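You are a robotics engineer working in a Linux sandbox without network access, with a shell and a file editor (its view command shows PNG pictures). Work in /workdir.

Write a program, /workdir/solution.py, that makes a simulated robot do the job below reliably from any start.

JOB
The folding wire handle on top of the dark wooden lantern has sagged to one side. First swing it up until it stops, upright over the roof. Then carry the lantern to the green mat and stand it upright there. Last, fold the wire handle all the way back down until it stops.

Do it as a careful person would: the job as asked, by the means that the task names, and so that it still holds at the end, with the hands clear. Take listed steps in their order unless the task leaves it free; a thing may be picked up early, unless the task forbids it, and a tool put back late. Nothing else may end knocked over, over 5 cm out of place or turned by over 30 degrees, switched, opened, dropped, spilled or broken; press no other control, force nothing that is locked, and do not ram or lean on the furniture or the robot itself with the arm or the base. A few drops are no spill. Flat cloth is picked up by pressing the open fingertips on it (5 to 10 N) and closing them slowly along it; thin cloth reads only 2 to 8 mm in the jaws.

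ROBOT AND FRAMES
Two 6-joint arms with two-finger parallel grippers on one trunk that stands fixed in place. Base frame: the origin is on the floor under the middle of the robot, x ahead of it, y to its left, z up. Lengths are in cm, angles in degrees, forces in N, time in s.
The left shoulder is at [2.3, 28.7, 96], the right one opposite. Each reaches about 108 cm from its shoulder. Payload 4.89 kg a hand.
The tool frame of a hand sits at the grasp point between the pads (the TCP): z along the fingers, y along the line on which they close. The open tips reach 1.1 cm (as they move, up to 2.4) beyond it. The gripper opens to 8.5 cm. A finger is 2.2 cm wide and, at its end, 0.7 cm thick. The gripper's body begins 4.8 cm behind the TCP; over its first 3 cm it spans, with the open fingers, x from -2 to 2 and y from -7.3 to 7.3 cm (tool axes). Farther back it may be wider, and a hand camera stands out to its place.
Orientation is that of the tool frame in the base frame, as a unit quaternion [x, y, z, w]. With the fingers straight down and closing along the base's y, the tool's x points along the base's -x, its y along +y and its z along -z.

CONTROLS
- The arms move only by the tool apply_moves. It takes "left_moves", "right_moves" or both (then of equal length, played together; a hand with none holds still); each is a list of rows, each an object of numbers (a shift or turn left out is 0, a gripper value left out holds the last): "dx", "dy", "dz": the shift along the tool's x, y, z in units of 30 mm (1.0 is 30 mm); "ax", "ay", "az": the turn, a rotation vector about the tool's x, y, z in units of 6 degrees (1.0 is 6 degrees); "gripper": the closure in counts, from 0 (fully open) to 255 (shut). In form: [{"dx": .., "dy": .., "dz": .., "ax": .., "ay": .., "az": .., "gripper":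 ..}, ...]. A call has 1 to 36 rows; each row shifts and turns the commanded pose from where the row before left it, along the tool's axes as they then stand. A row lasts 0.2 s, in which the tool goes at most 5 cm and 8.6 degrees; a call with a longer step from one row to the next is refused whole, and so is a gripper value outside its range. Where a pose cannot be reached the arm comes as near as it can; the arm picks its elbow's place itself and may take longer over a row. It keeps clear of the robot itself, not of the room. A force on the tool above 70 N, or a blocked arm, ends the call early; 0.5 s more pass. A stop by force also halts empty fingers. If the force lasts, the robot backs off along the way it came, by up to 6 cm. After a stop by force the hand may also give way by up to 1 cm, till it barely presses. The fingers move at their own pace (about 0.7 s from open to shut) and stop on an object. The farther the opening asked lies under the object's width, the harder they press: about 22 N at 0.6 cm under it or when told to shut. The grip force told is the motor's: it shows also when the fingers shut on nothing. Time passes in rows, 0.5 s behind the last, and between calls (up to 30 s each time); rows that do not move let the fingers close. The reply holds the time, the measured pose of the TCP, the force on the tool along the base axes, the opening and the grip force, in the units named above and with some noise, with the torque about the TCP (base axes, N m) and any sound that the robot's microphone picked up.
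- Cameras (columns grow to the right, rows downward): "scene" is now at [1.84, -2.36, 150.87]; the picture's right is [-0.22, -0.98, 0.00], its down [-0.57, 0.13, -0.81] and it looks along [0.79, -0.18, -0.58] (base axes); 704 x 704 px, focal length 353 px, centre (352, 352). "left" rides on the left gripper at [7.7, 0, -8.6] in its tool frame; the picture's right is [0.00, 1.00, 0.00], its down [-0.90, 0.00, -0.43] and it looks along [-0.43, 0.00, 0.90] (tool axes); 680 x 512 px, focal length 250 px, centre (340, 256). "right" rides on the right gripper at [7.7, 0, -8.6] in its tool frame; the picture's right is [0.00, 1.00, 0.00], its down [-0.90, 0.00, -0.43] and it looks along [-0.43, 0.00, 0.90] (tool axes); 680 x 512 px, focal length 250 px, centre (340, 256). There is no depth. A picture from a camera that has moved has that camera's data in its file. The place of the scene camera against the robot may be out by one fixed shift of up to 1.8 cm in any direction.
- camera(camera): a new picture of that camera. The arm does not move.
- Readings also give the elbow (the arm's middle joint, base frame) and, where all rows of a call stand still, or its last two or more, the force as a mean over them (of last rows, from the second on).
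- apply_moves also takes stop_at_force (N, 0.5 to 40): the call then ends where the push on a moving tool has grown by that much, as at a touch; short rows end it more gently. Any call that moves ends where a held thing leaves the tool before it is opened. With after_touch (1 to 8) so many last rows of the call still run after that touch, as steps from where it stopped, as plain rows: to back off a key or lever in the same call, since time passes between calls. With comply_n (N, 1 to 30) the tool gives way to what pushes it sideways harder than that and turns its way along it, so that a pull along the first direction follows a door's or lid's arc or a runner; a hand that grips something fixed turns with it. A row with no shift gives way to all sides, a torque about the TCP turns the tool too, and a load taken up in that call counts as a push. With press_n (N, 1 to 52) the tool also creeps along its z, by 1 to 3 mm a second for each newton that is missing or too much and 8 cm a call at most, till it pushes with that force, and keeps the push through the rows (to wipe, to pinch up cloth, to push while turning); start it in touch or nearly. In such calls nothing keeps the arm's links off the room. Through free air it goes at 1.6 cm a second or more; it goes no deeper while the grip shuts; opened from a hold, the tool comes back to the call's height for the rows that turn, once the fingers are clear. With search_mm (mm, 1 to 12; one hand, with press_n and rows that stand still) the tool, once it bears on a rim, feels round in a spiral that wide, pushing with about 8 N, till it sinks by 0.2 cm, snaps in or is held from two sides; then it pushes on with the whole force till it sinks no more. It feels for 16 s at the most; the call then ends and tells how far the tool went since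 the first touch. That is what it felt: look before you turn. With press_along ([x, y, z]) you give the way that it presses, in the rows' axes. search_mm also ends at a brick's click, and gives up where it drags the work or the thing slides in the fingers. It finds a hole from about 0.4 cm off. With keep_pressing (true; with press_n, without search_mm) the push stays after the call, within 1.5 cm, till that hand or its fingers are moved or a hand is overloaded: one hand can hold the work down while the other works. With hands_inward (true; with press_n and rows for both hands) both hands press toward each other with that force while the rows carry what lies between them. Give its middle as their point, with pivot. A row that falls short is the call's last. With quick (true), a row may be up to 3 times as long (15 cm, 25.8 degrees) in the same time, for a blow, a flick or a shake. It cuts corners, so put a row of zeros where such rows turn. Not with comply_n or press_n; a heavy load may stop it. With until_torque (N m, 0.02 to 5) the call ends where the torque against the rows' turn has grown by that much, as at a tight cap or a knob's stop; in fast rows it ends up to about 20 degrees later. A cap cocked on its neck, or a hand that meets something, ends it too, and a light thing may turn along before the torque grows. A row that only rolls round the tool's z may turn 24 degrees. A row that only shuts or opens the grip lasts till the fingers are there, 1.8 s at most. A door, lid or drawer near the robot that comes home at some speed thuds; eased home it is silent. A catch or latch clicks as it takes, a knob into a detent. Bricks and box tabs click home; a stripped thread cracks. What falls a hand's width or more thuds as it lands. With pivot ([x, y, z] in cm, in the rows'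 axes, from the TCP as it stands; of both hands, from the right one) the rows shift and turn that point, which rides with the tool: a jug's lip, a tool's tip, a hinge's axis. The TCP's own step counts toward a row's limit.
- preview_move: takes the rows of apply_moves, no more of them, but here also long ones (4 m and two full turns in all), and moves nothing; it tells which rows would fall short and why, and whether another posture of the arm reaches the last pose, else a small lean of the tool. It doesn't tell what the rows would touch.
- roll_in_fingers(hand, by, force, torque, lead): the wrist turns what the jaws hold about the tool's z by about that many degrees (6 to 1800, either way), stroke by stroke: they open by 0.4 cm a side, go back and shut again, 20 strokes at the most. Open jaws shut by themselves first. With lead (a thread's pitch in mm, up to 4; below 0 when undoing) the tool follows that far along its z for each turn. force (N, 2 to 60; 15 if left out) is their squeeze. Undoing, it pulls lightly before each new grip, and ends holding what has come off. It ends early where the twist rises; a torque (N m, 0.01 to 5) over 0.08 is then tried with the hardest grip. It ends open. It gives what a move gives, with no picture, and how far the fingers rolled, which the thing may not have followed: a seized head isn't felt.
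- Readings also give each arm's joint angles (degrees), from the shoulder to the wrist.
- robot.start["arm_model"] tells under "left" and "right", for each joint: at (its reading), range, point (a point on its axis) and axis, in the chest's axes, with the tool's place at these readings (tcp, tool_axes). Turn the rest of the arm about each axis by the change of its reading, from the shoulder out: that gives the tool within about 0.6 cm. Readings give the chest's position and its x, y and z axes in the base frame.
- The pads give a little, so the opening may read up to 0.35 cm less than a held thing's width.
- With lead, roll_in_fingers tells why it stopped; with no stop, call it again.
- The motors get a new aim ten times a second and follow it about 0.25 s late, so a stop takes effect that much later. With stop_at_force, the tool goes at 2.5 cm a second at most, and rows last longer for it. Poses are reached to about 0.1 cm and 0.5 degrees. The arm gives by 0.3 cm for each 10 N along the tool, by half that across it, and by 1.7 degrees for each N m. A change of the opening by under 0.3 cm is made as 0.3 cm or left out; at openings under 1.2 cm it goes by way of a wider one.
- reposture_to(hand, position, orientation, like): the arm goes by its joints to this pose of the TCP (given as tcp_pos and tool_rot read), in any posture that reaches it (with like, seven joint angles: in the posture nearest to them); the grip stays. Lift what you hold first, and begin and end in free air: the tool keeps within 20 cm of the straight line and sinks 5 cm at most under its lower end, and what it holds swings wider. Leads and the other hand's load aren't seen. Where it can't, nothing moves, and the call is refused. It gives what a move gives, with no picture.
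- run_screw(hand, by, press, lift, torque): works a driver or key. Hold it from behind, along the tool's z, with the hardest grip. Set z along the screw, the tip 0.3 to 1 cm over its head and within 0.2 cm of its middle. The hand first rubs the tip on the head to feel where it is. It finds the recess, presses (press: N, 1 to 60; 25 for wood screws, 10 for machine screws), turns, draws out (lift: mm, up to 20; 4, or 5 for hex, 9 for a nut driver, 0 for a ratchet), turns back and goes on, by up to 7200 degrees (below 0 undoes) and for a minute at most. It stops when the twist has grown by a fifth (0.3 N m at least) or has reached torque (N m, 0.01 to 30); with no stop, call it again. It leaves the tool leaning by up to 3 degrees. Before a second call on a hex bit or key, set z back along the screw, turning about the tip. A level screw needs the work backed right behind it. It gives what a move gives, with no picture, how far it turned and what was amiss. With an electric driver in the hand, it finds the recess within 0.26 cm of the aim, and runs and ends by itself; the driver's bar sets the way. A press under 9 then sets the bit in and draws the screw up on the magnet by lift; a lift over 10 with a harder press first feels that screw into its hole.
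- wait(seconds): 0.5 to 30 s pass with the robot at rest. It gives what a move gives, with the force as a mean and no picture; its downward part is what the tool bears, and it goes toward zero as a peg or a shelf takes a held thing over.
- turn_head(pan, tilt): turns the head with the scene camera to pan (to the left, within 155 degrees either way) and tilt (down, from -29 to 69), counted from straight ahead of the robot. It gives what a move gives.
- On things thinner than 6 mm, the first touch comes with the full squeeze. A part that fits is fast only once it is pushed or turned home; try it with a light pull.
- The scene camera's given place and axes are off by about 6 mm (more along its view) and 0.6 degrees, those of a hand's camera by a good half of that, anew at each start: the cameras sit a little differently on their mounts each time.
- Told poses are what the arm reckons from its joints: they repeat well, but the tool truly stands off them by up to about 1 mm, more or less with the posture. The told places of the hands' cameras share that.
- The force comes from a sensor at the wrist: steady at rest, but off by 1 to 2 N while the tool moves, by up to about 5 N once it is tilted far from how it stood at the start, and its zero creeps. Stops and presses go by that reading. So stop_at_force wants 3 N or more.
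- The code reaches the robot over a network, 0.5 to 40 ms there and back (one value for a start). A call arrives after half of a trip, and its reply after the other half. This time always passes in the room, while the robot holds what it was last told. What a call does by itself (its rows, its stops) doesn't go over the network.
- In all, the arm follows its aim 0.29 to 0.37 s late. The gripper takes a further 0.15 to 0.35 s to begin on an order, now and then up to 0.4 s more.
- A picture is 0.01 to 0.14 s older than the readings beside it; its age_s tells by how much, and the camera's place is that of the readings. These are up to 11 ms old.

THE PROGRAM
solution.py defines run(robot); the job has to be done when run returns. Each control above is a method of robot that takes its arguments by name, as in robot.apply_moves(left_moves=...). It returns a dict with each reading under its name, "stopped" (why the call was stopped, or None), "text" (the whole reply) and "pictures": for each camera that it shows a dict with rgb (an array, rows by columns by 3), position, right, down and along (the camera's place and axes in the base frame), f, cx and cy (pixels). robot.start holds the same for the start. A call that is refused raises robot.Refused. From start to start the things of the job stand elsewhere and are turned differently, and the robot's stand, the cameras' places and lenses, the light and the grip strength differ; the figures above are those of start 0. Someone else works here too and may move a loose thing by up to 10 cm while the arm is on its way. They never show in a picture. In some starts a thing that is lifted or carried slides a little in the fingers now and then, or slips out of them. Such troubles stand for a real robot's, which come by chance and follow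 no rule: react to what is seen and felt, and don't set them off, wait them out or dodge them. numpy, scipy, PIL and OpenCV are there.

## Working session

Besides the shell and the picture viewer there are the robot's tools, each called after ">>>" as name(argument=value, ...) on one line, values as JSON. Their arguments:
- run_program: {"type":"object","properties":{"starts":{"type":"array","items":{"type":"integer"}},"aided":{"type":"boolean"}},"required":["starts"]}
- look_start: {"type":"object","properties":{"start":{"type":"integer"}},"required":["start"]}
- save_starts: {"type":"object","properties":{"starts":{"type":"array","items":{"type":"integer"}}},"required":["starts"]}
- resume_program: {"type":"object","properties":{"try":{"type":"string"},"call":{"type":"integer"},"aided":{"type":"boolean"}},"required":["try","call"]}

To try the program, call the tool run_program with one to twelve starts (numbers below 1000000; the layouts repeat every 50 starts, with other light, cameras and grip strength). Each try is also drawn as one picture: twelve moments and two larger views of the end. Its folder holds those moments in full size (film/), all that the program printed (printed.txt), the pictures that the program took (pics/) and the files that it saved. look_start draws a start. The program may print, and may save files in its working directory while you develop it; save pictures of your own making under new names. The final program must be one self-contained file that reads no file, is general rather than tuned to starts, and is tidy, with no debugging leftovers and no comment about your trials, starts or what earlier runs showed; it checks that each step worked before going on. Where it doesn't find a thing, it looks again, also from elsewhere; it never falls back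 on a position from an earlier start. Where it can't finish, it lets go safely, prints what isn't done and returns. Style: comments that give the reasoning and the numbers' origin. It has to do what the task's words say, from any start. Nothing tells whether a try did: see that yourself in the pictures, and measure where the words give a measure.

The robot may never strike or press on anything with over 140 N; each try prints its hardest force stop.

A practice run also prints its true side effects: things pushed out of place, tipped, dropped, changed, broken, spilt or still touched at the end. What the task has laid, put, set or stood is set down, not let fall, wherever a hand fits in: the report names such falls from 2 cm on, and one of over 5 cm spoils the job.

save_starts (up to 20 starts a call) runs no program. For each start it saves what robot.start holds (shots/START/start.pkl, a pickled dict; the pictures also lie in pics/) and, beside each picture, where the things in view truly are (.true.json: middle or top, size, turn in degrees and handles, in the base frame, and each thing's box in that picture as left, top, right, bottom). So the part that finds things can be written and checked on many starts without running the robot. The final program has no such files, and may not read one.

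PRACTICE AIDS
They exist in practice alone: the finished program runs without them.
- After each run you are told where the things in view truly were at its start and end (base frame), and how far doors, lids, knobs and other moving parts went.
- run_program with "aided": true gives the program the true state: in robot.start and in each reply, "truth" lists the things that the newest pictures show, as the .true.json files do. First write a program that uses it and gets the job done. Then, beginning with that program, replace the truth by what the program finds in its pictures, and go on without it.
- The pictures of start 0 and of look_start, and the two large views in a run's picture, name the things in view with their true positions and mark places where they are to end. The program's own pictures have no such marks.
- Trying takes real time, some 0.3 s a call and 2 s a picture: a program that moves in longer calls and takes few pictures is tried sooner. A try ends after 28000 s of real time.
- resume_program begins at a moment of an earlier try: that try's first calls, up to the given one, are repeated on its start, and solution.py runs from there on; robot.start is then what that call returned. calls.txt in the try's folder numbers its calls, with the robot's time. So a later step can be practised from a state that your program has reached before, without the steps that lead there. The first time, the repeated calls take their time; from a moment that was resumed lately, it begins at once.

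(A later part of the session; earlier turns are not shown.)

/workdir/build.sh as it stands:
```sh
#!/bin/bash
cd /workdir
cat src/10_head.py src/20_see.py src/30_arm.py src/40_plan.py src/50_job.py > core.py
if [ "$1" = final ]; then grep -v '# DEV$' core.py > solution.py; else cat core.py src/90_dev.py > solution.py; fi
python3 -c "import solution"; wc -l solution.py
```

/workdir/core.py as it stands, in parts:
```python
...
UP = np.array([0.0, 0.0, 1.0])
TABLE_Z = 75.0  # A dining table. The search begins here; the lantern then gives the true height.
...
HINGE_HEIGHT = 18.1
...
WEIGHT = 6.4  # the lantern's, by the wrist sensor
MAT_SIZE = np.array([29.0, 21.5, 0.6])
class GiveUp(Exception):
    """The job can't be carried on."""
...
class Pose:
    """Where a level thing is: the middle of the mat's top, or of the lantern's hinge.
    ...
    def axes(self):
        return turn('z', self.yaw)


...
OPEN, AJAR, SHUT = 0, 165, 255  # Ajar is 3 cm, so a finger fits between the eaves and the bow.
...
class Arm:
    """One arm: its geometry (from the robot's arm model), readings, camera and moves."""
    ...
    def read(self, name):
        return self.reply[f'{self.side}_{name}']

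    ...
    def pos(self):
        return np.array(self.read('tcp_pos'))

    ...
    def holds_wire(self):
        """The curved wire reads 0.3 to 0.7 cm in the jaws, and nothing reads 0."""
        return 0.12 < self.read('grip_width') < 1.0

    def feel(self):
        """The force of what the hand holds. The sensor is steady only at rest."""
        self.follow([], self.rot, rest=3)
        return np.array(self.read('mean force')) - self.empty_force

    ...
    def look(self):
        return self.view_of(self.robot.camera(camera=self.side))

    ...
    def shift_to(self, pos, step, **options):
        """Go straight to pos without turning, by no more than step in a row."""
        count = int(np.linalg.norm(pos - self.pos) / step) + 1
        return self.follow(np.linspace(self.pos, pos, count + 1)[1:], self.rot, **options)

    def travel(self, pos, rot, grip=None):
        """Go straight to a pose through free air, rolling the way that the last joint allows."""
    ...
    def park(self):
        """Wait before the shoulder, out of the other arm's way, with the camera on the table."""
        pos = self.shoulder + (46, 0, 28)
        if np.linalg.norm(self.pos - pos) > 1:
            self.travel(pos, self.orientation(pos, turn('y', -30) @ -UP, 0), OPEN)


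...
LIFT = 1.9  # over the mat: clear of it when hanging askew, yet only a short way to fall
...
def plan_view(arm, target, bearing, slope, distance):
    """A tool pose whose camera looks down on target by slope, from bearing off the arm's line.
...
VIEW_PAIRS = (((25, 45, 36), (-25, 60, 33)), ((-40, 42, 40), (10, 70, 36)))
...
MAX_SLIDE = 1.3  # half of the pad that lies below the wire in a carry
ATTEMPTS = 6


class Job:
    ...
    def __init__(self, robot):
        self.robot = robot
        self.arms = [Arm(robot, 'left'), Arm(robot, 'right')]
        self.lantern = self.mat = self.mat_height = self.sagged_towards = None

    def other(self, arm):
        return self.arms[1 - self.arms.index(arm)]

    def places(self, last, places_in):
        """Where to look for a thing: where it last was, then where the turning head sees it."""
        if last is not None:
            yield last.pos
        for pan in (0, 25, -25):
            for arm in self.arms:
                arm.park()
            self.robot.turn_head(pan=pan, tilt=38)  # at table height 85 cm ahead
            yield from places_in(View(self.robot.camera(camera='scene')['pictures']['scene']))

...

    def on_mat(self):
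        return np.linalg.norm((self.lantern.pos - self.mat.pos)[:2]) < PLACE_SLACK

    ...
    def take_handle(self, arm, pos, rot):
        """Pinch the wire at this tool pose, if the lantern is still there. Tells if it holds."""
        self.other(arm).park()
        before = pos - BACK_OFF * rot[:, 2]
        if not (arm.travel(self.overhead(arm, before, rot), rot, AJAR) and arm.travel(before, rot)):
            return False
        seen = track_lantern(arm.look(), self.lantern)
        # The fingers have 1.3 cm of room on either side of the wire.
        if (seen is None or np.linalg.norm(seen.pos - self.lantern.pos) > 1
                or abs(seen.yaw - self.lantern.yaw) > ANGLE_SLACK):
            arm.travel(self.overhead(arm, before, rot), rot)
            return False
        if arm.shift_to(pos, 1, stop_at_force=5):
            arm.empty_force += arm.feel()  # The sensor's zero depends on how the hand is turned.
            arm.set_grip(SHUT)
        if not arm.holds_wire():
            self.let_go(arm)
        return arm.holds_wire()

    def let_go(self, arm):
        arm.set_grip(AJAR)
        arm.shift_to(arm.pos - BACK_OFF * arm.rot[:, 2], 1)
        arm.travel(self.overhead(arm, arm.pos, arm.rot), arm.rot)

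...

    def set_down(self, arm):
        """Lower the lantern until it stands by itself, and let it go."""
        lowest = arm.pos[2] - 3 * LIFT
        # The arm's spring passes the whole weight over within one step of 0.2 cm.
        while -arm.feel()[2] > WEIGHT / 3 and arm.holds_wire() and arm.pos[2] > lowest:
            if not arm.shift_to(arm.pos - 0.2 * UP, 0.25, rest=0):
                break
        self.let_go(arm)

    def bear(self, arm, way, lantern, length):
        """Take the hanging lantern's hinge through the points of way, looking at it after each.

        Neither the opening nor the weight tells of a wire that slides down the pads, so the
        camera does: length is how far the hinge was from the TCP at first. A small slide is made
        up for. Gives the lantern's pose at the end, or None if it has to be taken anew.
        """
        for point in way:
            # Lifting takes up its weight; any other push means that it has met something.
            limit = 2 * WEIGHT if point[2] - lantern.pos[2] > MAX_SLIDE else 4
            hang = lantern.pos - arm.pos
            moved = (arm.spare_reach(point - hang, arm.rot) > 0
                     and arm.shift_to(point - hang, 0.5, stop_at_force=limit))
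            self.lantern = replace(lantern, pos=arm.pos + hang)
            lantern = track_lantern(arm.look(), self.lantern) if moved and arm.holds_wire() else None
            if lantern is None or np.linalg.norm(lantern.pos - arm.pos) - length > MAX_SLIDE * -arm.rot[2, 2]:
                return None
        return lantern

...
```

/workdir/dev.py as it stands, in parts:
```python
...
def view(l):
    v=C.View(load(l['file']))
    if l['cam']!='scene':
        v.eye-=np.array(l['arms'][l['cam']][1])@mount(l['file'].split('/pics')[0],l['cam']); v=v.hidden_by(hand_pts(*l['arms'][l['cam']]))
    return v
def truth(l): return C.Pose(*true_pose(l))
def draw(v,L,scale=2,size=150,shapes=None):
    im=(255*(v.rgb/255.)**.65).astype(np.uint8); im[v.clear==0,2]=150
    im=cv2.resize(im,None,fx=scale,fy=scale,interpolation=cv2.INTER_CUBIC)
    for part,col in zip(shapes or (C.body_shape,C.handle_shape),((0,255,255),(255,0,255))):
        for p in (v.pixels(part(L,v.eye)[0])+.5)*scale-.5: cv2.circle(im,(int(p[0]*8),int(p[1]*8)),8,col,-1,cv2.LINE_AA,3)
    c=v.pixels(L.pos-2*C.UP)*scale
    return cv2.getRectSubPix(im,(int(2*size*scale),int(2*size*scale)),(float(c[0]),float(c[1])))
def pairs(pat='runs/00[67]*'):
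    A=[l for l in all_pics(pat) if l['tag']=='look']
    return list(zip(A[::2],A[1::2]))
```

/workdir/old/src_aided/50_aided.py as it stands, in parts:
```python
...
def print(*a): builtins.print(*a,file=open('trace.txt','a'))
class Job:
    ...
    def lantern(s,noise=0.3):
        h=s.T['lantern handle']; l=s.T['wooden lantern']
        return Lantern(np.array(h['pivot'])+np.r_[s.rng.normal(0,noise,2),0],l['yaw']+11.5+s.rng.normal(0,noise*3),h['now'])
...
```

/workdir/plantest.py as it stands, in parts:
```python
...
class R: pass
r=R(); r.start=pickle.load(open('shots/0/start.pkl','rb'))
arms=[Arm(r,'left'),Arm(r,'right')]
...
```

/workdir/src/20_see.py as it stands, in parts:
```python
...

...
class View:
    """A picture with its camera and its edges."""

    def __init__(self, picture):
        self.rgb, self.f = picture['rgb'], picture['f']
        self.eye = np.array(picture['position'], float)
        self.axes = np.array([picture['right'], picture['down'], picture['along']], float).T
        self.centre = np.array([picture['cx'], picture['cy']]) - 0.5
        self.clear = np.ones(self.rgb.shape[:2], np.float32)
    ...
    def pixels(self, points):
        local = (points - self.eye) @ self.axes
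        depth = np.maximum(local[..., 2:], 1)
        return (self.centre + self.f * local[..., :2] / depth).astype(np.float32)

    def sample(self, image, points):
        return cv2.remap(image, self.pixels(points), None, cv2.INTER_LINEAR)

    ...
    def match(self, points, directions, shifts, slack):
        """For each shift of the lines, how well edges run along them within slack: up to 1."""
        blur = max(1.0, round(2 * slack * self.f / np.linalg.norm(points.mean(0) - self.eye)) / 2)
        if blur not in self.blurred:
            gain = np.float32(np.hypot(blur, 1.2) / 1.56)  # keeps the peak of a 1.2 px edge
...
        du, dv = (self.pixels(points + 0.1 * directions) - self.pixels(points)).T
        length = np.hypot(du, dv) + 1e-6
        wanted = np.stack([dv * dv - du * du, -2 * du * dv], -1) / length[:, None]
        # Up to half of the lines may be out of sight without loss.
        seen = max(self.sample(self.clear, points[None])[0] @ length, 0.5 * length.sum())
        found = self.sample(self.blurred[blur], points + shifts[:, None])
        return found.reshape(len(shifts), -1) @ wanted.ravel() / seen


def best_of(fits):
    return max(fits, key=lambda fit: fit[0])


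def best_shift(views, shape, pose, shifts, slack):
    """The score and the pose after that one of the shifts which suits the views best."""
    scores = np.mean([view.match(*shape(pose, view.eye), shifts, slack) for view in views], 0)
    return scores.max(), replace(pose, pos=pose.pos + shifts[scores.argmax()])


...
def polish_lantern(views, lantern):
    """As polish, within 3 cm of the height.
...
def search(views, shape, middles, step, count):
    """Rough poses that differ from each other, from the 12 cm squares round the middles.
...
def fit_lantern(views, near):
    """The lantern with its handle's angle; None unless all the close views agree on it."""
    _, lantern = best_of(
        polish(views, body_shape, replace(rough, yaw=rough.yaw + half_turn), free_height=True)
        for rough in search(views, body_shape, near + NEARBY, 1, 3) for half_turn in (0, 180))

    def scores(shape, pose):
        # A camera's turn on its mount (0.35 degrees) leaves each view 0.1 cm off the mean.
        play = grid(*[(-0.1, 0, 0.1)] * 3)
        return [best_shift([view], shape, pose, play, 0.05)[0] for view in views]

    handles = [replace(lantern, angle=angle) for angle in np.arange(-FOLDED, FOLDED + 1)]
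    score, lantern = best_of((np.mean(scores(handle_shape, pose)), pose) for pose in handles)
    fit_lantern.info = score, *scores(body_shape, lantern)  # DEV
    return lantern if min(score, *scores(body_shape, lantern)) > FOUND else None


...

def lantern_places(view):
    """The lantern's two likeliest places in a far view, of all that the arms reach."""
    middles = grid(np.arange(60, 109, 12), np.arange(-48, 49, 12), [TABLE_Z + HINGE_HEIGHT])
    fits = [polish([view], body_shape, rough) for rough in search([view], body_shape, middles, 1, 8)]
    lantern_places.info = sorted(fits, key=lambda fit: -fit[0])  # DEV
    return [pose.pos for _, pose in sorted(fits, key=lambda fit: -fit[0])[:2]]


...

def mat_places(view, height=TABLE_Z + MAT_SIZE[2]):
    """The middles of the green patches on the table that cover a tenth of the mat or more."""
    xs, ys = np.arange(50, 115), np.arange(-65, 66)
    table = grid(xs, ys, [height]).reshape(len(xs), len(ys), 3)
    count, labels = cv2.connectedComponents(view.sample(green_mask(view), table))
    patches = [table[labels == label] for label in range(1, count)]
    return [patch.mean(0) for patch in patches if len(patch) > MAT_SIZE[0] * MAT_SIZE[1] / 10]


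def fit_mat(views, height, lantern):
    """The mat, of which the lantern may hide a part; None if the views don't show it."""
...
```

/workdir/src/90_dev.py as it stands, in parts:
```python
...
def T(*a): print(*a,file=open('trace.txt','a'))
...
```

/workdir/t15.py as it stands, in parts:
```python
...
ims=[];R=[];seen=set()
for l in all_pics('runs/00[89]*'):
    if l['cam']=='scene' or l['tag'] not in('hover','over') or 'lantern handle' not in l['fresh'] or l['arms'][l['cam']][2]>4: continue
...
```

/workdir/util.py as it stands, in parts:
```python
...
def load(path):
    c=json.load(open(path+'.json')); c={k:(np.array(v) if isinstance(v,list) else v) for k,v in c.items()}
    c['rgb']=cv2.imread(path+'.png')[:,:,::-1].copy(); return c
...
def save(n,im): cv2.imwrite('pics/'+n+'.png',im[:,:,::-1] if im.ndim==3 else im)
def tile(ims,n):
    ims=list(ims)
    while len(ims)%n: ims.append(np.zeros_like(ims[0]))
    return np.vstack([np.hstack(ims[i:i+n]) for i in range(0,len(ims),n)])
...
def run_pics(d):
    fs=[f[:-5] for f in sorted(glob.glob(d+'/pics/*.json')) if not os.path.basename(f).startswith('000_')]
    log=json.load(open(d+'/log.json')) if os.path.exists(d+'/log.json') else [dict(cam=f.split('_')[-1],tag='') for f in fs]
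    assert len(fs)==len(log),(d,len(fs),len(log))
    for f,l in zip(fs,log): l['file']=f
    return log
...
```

```bash
cd /workdir && export OMP_NUM_THREADS=1 OPENBLAS_NUM_THREADS=1; python3 - <<'E'
s=open('src/20_see.py').read()
old="            self.blurred[blur] = gain * cv2.GaussianBlur(self.edges, (0, 0), blur)\n"
assert old in s
s=s.replace(old,'''            edges = gain * cv2.GaussianBlur(self.edges, (0, 0), blur)
            # Lines side by side, like the mat's hem, would add up and outweigh a single edge.
            strength = np.linalg.norm(edges, axis=2, keepdims=True)
            self.blurred[blur] = edges / np.maximum(strength / SATURATE, 1)
''')
s=s.replace("class View:","SATURATE = 1\nclass View:")
open('src/20_see.py','w').write(s)
E
./build.sh; cat > t16.py <<'E'
from dev import *
from collections import Counter
rng=np.random.default_rng(1); R={}
P=[p for p in pairs('runs/00[89]*')][int(sys.argv[1])::2]
for a,b in P:
    vs=[view(a),view(b)]; T=truth(b); near=np.r_[T.pos[:2]+rng.uniform(-6,6,2),93.4]
    for sat in (9,1,.7):
      C.SATURATE=sat
      for v in vs: v.blurred={}
      for step in (1,.75):
        r=C.search(vs,C.body_shape,near+C.NEARBY,step,8)
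        ok=[np.linalg.norm((p.pos-T.pos)[:2])<3 and abs((p.yaw-T.yaw+90)%180-90)<7 for p in r]
        R.setdefault((sat,step),Counter())[ok.index(True) if any(ok) else 9]+=1
for k,c in R.items(): print(k,sorted(c.items()))
E
time (python3 t16.py 0 > o1.txt & python3 t16.py 1; wait; cat o1.txt)
```

```text
842 solution.py
(9, 1) [(0, 34), (1, 4), (4, 2), (6, 1), (9, 2)]
(9, 0.75) [(0, 39), (2, 1), (3, 1), (4, 1), (5, 1)]
(1, 1) [(0, 37), (1, 1), (2, 1), (3, 1), (4, 1), (5, 1), (9, 1)]
(1, 0.75) [(0, 39), (2, 1), (3, 1), (4, 1), (5, 1)]
(0.7, 1) [(0, 37), (1, 2), (2, 1), (4, 1), (6, 1), (9, 1)]
(0.7, 0.75) [(0, 39), (2, 2), (4, 2)]
(9, 1) [(0, 34), (1, 3), (2, 2), (5, 2), (9, 2)]
(9, 0.75) [(0, 38), (1, 3), (2, 1), (9, 1)]
(1, 1) [(0, 37), (1, 2), (3, 1), (4, 1), (7, 1), (9, 1)]
(1, 0.75) [(0, 40), (1, 1), (2, 1), (9, 1)]
(0.7, 1) [(0, 38), (1, 1), (5, 2), (6, 1), (9, 1)]
(0.7, 0.75) [(0, 41), (2, 1), (7, 1)]
real	4m3.585s
user	7m49.486s
sys	0m1.588s
```

```bash
cd /workdir && export OMP_NUM_THREADS=1 OPENBLAS_NUM_THREADS=1; python3 - <<'E'
s=open('src/20_see.py').read()
a=s.index("            edges = gain *"); b=s.index('def best_of')
s=s[:a]+'''            self.blurred[blur] = np.dstack([gain * cv2.GaussianBlur(self.edges, (0, 0), blur),
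                                            self.clear])
        du, dv = (self.pixels(points + 0.1 * directions) - self.pixels(points)).T
        length = np.hypot(du, dv) + 1e-6
        wanted = np.stack([dv * dv - du * du, -2 * du * dv, 0 * du], -1) / length[:, None]
        found = self.sample(self.blurred[blur], points + shifts[:, None])
        # Up to half of the lines may be out of sight without loss.
        seen = np.maximum(found[..., 2] @ length, 0.5 * length.sum())
        return found.reshape(len(shifts), -1) @ wanted.ravel() / seen


'''+s[b:]
s=s.replace("SATURATE = 1\n","")
open('src/20_see.py','w').write(s)
E
./build.sh; sed -i 's/for sat in (9,1,.7)/for sat in (9,)/' t16.py; time (python3 t16.py 0 > o1.txt & python3 t16.py 1; wait; cat o1.txt)
```

```text
839 solution.py
(9, 1) [(0, 38), (1, 1), (4, 1), (5, 2), (9, 1)]
(9, 0.75) [(0, 40), (1, 2), (5, 1)]
(9, 1) [(0, 38), (1, 2), (4, 1), (9, 2)]
(9, 0.75) [(0, 41), (2, 1), (7, 1)]
real	1m16.319s
user	2m29.347s
sys	0m0.778s
```

```bash
cd /workdir && export OMP_NUM_THREADS=1 OPENBLAS_NUM_THREADS=1; cat > t17.py <<'E'
from dev import *
ims=[]
for r in('008_start10','009_start59','009_start69'):
    a,b=pairs('runs/'+r)[-3]; vs=[view(a),view(b)]; T=truth(b); Z=np.zeros((1,3))
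    rs=C.search(vs,C.body_shape,T.pos+(.3,.4,-.3)+C.NEARBY,1,4)
    print(r,'true',[[round(float(C.best_shift([v],C.body_shape,T,Z,sl)[0]),2) for v in vs] for sl in(.5,.25,.05)])
    for p in rs: print('  ',(p.pos-T.pos)[:2],round((p.yaw-T.yaw+90)%180-90),[[round(float(C.best_shift([v],C.body_shape,p,Z,sl)[0]),2) for v in vs] for sl in(.5,.25,.05)])
    ims+=[draw(v,X,1.6,120) for v in vs for X in (T,rs[0])]
save('a',tile(ims,4))
E
python3 t17.py
```

```text
008_start10 true [[0.03, 0.55], [0.01, 0.45], [0.01, 0.4]]
   [-6.2 -8.1] 13 [[0.17, 0.47], [0.11, 0.22], [0.11, 0.16]]
   [-5.2 -9.1] -71 [[0.18, 0.44], [0.16, 0.26], [0.16, 0.15]]
   [-5.2 -5.1] -71 [[0.21, 0.41], [0.18, 0.25], [0.18, 0.2]]
   [-7.2  8.9] 19 [[0.28, 0.23], [0.18, 0.21], [0.13, 0.21]]
009_start59 true [[0.05, 0.62], [0.03, 0.58], [0.03, 0.55]]
   [-7.2 -8.1] 45 [[0.05, 0.6], [0.06, 0.39], [0.06, 0.26]]
   [ -6.2 -13.1] 27 [[0.19, 0.4], [0.16, 0.26], [0.16, 0.18]]
   [-7.2 -9.1] -39 [[0.03, 0.48], [0.05, 0.31], [0.05, 0.2]]
   [ -5.2 -13.1] -81 [[0.11, 0.47], [0.08, 0.29], [0.08, 0.18]]
009_start69 true [[-0.04, 0.71], [-0.03, 0.68], [-0.03, 0.67]]
   [-8.2 -8.1] -80 [[0.06, 0.54], [0.02, 0.28], [0.02, 0.23]]
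   [ -8.2 -17.1] 82 [[0.22, 0.19], [0.19, 0.1], [0.19, 0.06]]
   [ -8.2 -10.1] 70 [[0.18, 0.33], [0.14, 0.21], [0.14, 0.15]]
   [-7.2 -9.1] 4 [[0.11, 0.3], [0.05, 0.18], [0.05, 0.13]]
```

View /workdir/pics/a.png

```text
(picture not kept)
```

```bash
cd /workdir && export OMP_NUM_THREADS=1 OPENBLAS_NUM_THREADS=1; sed -i "s/if l\['tag'\]=='look'\]/if l['tag']=='look' and l['cam']!='scene']/" dev.py; cat > t16.py <<'E'
from dev import *
from collections import Counter
rng=np.random.default_rng(1); R={}
P=[p for p in pairs('runs/00[89]*')][int(sys.argv[1])::2]
for a,b in P:
    assert a['run']==b['run'] and a['cam']==b['cam']
    vs=[view(a),view(b)]; T=truth(b); xy=T.pos[:2]+rng.uniform(-6,6,2)
    for z,step in ((93.4,1),(93.4,.75),(T.pos[2]+2,1)):
        r=C.search(vs,C.body_shape,np.r_[xy,z]+C.NEARBY,step,8)
        ok=[np.linalg.norm((p.pos-T.pos)[:2])<3.5 and abs((p.yaw-T.yaw+90)%180-90)<7 for p in r]
        R.setdefault((z==93.4,step),Counter())[ok.index(True) if any(ok) else 9]+=1
for k,c in R.items(): print(k,sorted(c.items()))
E
time (python3 t16.py 0 > o1.txt & python3 t16.py 1; wait; cat o1.txt)
```

```text
(True, 1) [(0, 39)]
(True, 0.75) [(0, 39)]
(np.False_, 1) [(0, 26), (1, 7), (2, 2), (3, 1), (4, 1), (9, 2)]
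(True, 1) [(0, 39)]
(True, 0.75) [(0, 39)]
(np.False_, 1) [(0, 26), (1, 9), (2, 2), (9, 2)]
real	1m25.967s
user	2m49.214s
sys	0m0.739s
```

```bash
cd /workdir && export OMP_NUM_THREADS=1 OPENBLAS_NUM_THREADS=1; python3 - <<'E'
def sub(s,a,b):
    assert s.count(a)==1,(a,s.count(a)); return s.replace(a,b)
s=open('src/20_see.py').read()
s=sub(s,"for half_turn in (0, 180))\n","for half_turn in (0, 180))\n    _, lantern = polish_lantern(views, lantern)\n")
s=sub(s,"def lantern_places(view):","def lantern_places(view, height):")
s=sub(s,"[TABLE_Z + HINGE_HEIGHT])","[height])")
s=sub(s,"def mat_places(view, height=TABLE_Z + MAT_SIZE[2]):","def mat_places(view, height):")
open('src/20_see.py','w').write(s)
s=open('src/50_job.py').read()
s=sub(s,"        self.lantern = self.mat = self.mat_height = self.sagged_towards = None\n","        self.table_z = TABLE_Z\n        self.lantern = self.mat = self.sagged_towards = None\n")
a=s.index('    def places'); b=s.index('    def on_mat')
s=s[:a]+'''    def places(self, last, places_in, height):
        """Where to look for a thing: where it last was, then where the turning head sees it."""
        if last is not None:
            yield np.r_[last.pos[:2], height]
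        for pan in (0, 25, -25):
            for arm in self.arms:
                arm.park()
            self.robot.turn_head(pan=pan, tilt=38)  # onto the table, an arm's length ahead
            picture = self.robot.camera(camera='scene')['pictures']['scene']
            yield from places_in(View(picture), height)

    def find(self, name, places, fit):
        """Look closely at one place after another. Gives the thing's pose and the views."""
        for near in places:
            target = np.r_[near[:2], self.table_z + HINGE_HEIGHT]
            arm = self.arms[np.argmin([np.linalg.norm(arm.shoulder - target) for arm in self.arms])]
            self.other(arm).park()
            for pair in VIEW_PAIRS:
                poses = [plan_view(arm, target, *view) for view in pair]
                views = [arm.look() for pose in poses if pose and arm.travel(*pose, OPEN)]
                found = fit(views, near) if len(views) == len(pair) else None
                if found is not None:
                    return found, views
        raise GiveUp(f'the {name} is not to be seen')

    def observe(self):
        """Find the lantern and the mat anew: either may have been moved."""
        height = self.table_z + HINGE_HEIGHT + MAT_SIZE[2] / 2  # near enough on or off the mat
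        places = self.places(self.lantern, lantern_places, height)
        self.lantern, views = self.find('standing lantern', places, fit_lantern)
        if self.mat is None:
            self.table_z = self.lantern.pos[2] - HINGE_HEIGHT
            self.sagged_towards = np.copysign(1, self.lantern.angle) * self.lantern.axes[:, 0]
        mat_z = self.table_z + MAT_SIZE[2]

        def fit(views, _near=None):
            return fit_mat(views, mat_z, self.lantern)

        places = self.places(self.mat, mat_places, mat_z)
        self.mat = fit(views) or self.find('green mat', places, fit)[0]

'''+s[b:]
a=s.index('    def set_down'); b=s.index('    def bear')
s=s[:a]+'''    def set_down(self, arm):
        """Lower the lantern until it stands by itself, and let it go."""
        def hangs():
            return arm.holds_wire() and -arm.feel()[2] > WEIGHT / 3

        lowest = arm.pos - 3 * LIFT * UP
        if hangs():
            arm.shift_to(lowest, 0.2, stop_at_force=TOUCH)
        # After the touch the arm's spring still bears some weight: 0.2 cm for all of it.
        while arm.pos[2] > lowest[2] and hangs():
            if not arm.shift_to(arm.pos - 0.15 * UP, 0.2):
                break
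        self.let_go(arm)

'''+s[b:]
s=sub(s,"ATTEMPTS = 6\n","TOUCH = 4.0  # twice the sensor's error on the move\nATTEMPTS = 8\n")
s=sub(s,"MAX_SLIDE else 4\n","MAX_SLIDE else TOUCH\n"); s=sub(s,"stop_at_force=5","stop_at_force=TOUCH")
open('src/50_job.py','w').write(s)
E
./build.sh
cat > t18.py <<'E'
from dev import *
for run,tag,cam in(('009_start69','hover','right'),('009_start51','over','left')):
    for l in [l for l in run_pics('runs/'+run) if l['tag']==tag and l['cam']==cam and l['arms'][cam][2]<4][:7]:
        T=truth(l); v=view(l); r=[C.polish_lantern([v],replace(T,pos=T.pos+np.random.uniform(-.6,.6,3),yaw=T.yaw+np.random.uniform(-1,1))) for _ in range(6)]
        print(run,np.array([min(s for s,L in r),max(np.linalg.norm(L.pos-T.pos) for s,L in r)]),end='; ')
E
cat > plantest2.py <<'E'
from core import *
import pickle,sys
np.set_printoptions(precision=1,suppress=True,legacy='1.25')
class R: pass
r=R(); r.start=pickle.load(open('shots/0/start.pkl','rb'))
arms=[Arm(r,'left'),Arm(r,'right')]; rng=np.random.default_rng(int(sys.argv[1]))
f=lambda i:' '.join(x if isinstance(x,str) else str(np.round(x,1)) for x in i)
for s in range(70):
    L=Pose(np.r_[rng.uniform(70,106),rng.uniform(-5,36),93.1],rng.uniform(-180,180),88.); m=Pose(np.r_[rng.uniform(72,92),rng.uniform(-44,-8),75.6],0)
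    out=[];flag=False
    for fn,args,k in((plan_swing,(L,0),5),(plan_carry,(replace(L,angle=0),m),4),(plan_swing,(replace(L,pos=m.pos+18.1*UP,angle=0),87),5)):
        try:
            p=fn(arms,*args); pos,rot=(p[1],p[2]) if k==4 else (p[1][0],p[2][0]); hx=((args[0].pos-pos)@rot)[0]
            out.append(f(fn.info[:k+1])+' hx %.0f'%hx+(' relay' if k==4 and abs(fn.info[5][1])<.1 else '')); flag|=fn.info[k]>2.5 or hx<-3
        except GiveUp: out.append('NONE'); flag=True
    v=[plan_view(arms[0],L.pos,*x) is not None for p in VIEW_PAIRS for x in p]
    if flag or not all(v): print(L.pos[:2],round(L.yaw),m.pos[:2],' | '.join(out),'' if all(v) else v)
E
python3 t18.py; echo; python3 plantest2.py 0 > o1.txt & python3 plantest2.py 1; wait; cat o1.txt
```

```text
851 solution.py
009_start69 [0.65 0.29]; 009_start69 [0.64 0.34]; 009_start69 [0.64 0.3 ]; 009_start69 [0.68 0.27]; 009_start69 [0.67 0.31]; 009_start69 [0.69 0.3 ]; 009_start69 [0.7  0.14]; 009_start51 [0.73 0.1 ]; 009_start51 [0.74 0.16]; 009_start51 [0.76 0.06]; 009_start51 [0.78 0.1 ]; 009_start51 [0.75 0.07]; 009_start51 [0.73 0.1 ]; 009_start51 [0.74 0.13]; 
[85.2 28.9] -33 [ 83. -43.] left -15.0 -30.0 5.0 180.0 0.8 hx -0 | right -30.0 60.0 180.0 5.0 hx 9 | right -30.0 -10.0 0.0 180.0 0.7 hx -0 
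[97.1 17.1] -61 [ 87.8 -33.1] left -25.0 -35.0 35.0 180.0 2.6 hx -3 | left -30.0 15.0 180.0 0.6 hx 3 relay | right -30.0 0.0 10.0 180.0 0.5 hx 2 
[97.   6.5] -5 [91.6 -9.4] NONE | left -45.0 -15.0 0.0 1.3 hx 2 | right -45.0 -30.0 25.0 180.0 2.7 hx 4 
[103.   -3.4] 10 [ 81.2 -41.8] NONE | right -60.0 10.0 180.0 2.7 hx 1 | right -30.0 -10.0 0.0 0.0 0.7 hx 0 
[94.9  2.3] -37 [ 72.1 -34.6] right -10.0 -40.0 45.0 180.0 3.0 hx -1 | right -30.0 35.0 180.0 1.4 hx 6 | right -25.0 15.0 5.0 180.0 0.4 hx 1 
[97.3 19.5] 150 [ 85.8 -26. ] left 35.0 30.0 0.0 0.0 1.1 hx 0 | left 60.0 10.0 180.0 3.0 hx 1 | right 5.0 25.0 -5.0 0.0 0.6 hx 1 
[98.3  7.1] 97 [ 82.5 -38.6] left 25.0 20.0 -30.0 0.0 1.4 hx 3 | right -35.0 -55.0 0.0 3.2 hx 8 | right -25.0 25.0 -5.0 0.0 0.2 hx 1 
[104.7  11.5] -74 [ 88.9 -39.5] NONE | left -50.0 40.0 180.0 2.4 hx 5 relay | right -30.0 5.0 10.0 180.0 0.4 hx 2 
[96.4  2.7] -39 [ 76.6 -13.7] right -20.0 -50.0 45.0 180.0 3.6 hx -3 | left -45.0 0.0 180.0 1.1 hx -0 | right -30.0 5.0 5.0 180.0 0.4 hx 1 
[84. 35.] 45 [ 85.9 -25.2] left 0.0 -30.0 -10.0 0.0 0.6 hx 0 | left -5.0 -60.0 0.0 3.2 hx 11 | right -30.0 -15.0 -5.0 0.0 0.7 hx 1 
[96.9 13.2] -105 [ 90.1 -43.4] left 15.0 -35.0 30.0 180.0 0.8 hx 2 | right 60.0 35.0 180.0 4.5 hx 4 | right -15.0 25.0 15.0 180.0 0.4 hx 3 
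[80.9 36. ] -86 [ 89.  -22.2] left 25.0 -25.0 0.0 180.0 0.2 hx -0 | left -55.0 40.0 180.0 3.3 hx 5 | right -15.0 25.0 15.0 180.0 0.4 hx 3 
[99.  20.8] -49 [ 87.2 -43. ] NONE | left -35.0 10.0 180.0 0.7 hx 2 relay | right -30.0 -10.0 10.0 180.0 0.7 hx 2 
[104.1   9.3] 92 [ 73.3 -38. ] left 30.0 15.0 -45.0 0.0 2.2 hx 5 | left 55.0 -40.0 0.0 3.2 hx 5 | right -25.0 25.0 0.0 0.0 0.2 hx -0 
[104.1  21.6] 31 [ 73.3 -42.1] NONE | left -45.0 -25.0 0.0 1.4 hx 4 relay | right -30.0 5.0 0.0 0.0 0.4 hx -0 
[102.    4.3] 44 [ 73.7 -14. ] NONE | left -35.0 -50.0 0.0 2.5 hx 8 | left -25.0 10.0 -15.0 0.0 0.5 hx 3 
[97.3 15.4] 11 [ 87.7 -29.1] NONE | left -35.0 -5.0 0.0 0.8 hx 1 relay | right -35.0 -20.0 0.0 0.0 1.1 hx 0 
[104.5   1.1] 170 [ 89.8 -14.4] left 25.0 60.0 10.0 180.0 2.6 hx 1 | NONE | right 15.0 30.0 -10.0 0.0 0.9 hx 2 
[91.1 17.7] 111 [ 83.2 -33.6] left 30.0 10.0 -15.0 0.0 0.7 hx 2 | right -30.0 -55.0 0.0 2.9 hx 9 | right -25.0 25.0 -10.0 0.0 0.3 hx 2 
[84.9 28.5] 46 [ 91.2 -30.7] left 0.0 -30.0 -10.0 0.0 0.6 hx 0 | right -60.0 0.0 0.0 4.0 hx -0 | right -30.0 -15.0 -15.0 0.0 1.0 hx 3 
[102.8  -3.2] 116 [ 80.3 -14.1] right 15.0 -20.0 -55.0 0.0 2.5 hx 3 | right 5.0 -60.0 0.0 3.0 hx 11 | right -25.0 25.0 -10.0 0.0 0.3 hx 2 
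[103.    0.2] -154 [ 73.4 -12.7] right 30.0 55.0 0.0 180.0 2.3 hx -0 | right 60.0 0.0 180.0 3.9 hx 0 | right -5.0 30.0 0.0 180.0 0.6 hx 0 
[95.6 13.9] 3 [ 87.8 -40.7] NONE | right -60.0 25.0 180.0 3.7 hx 3 | right -25.0 -20.0 0.0 0.0 1.1 hx -0 
[105.3  29.6] -27 [91.6 -8.9] NONE | left -50.0 0.0 180.0 1.3 hx 0 | right -35.0 -20.0 25.0 180.0 1.7 hx 4 
[102.3  18.9] -166 [ 86.2 -23.5] left 30.0 35.0 15.0 180.0 1.5 hx 2 | left 45.0 45.0 180.0 2.6 hx 6 | right 10.0 30.0 0.0 180.0 0.8 hx 0 
[104.    3.2] 4 [ 72.5 -38.1] NONE | left -60.0 -30.0 0.0 3.8 hx 3 | right -30.0 5.0 0.0 0.0 0.6 hx -0 
[101.8  27.4] 20 [ 76.4 -23.9] NONE | left -30.0 -25.0 0.0 1.1 hx 4 | right -25.0 -5.0 0.0 0.0 0.7 hx 0 
```

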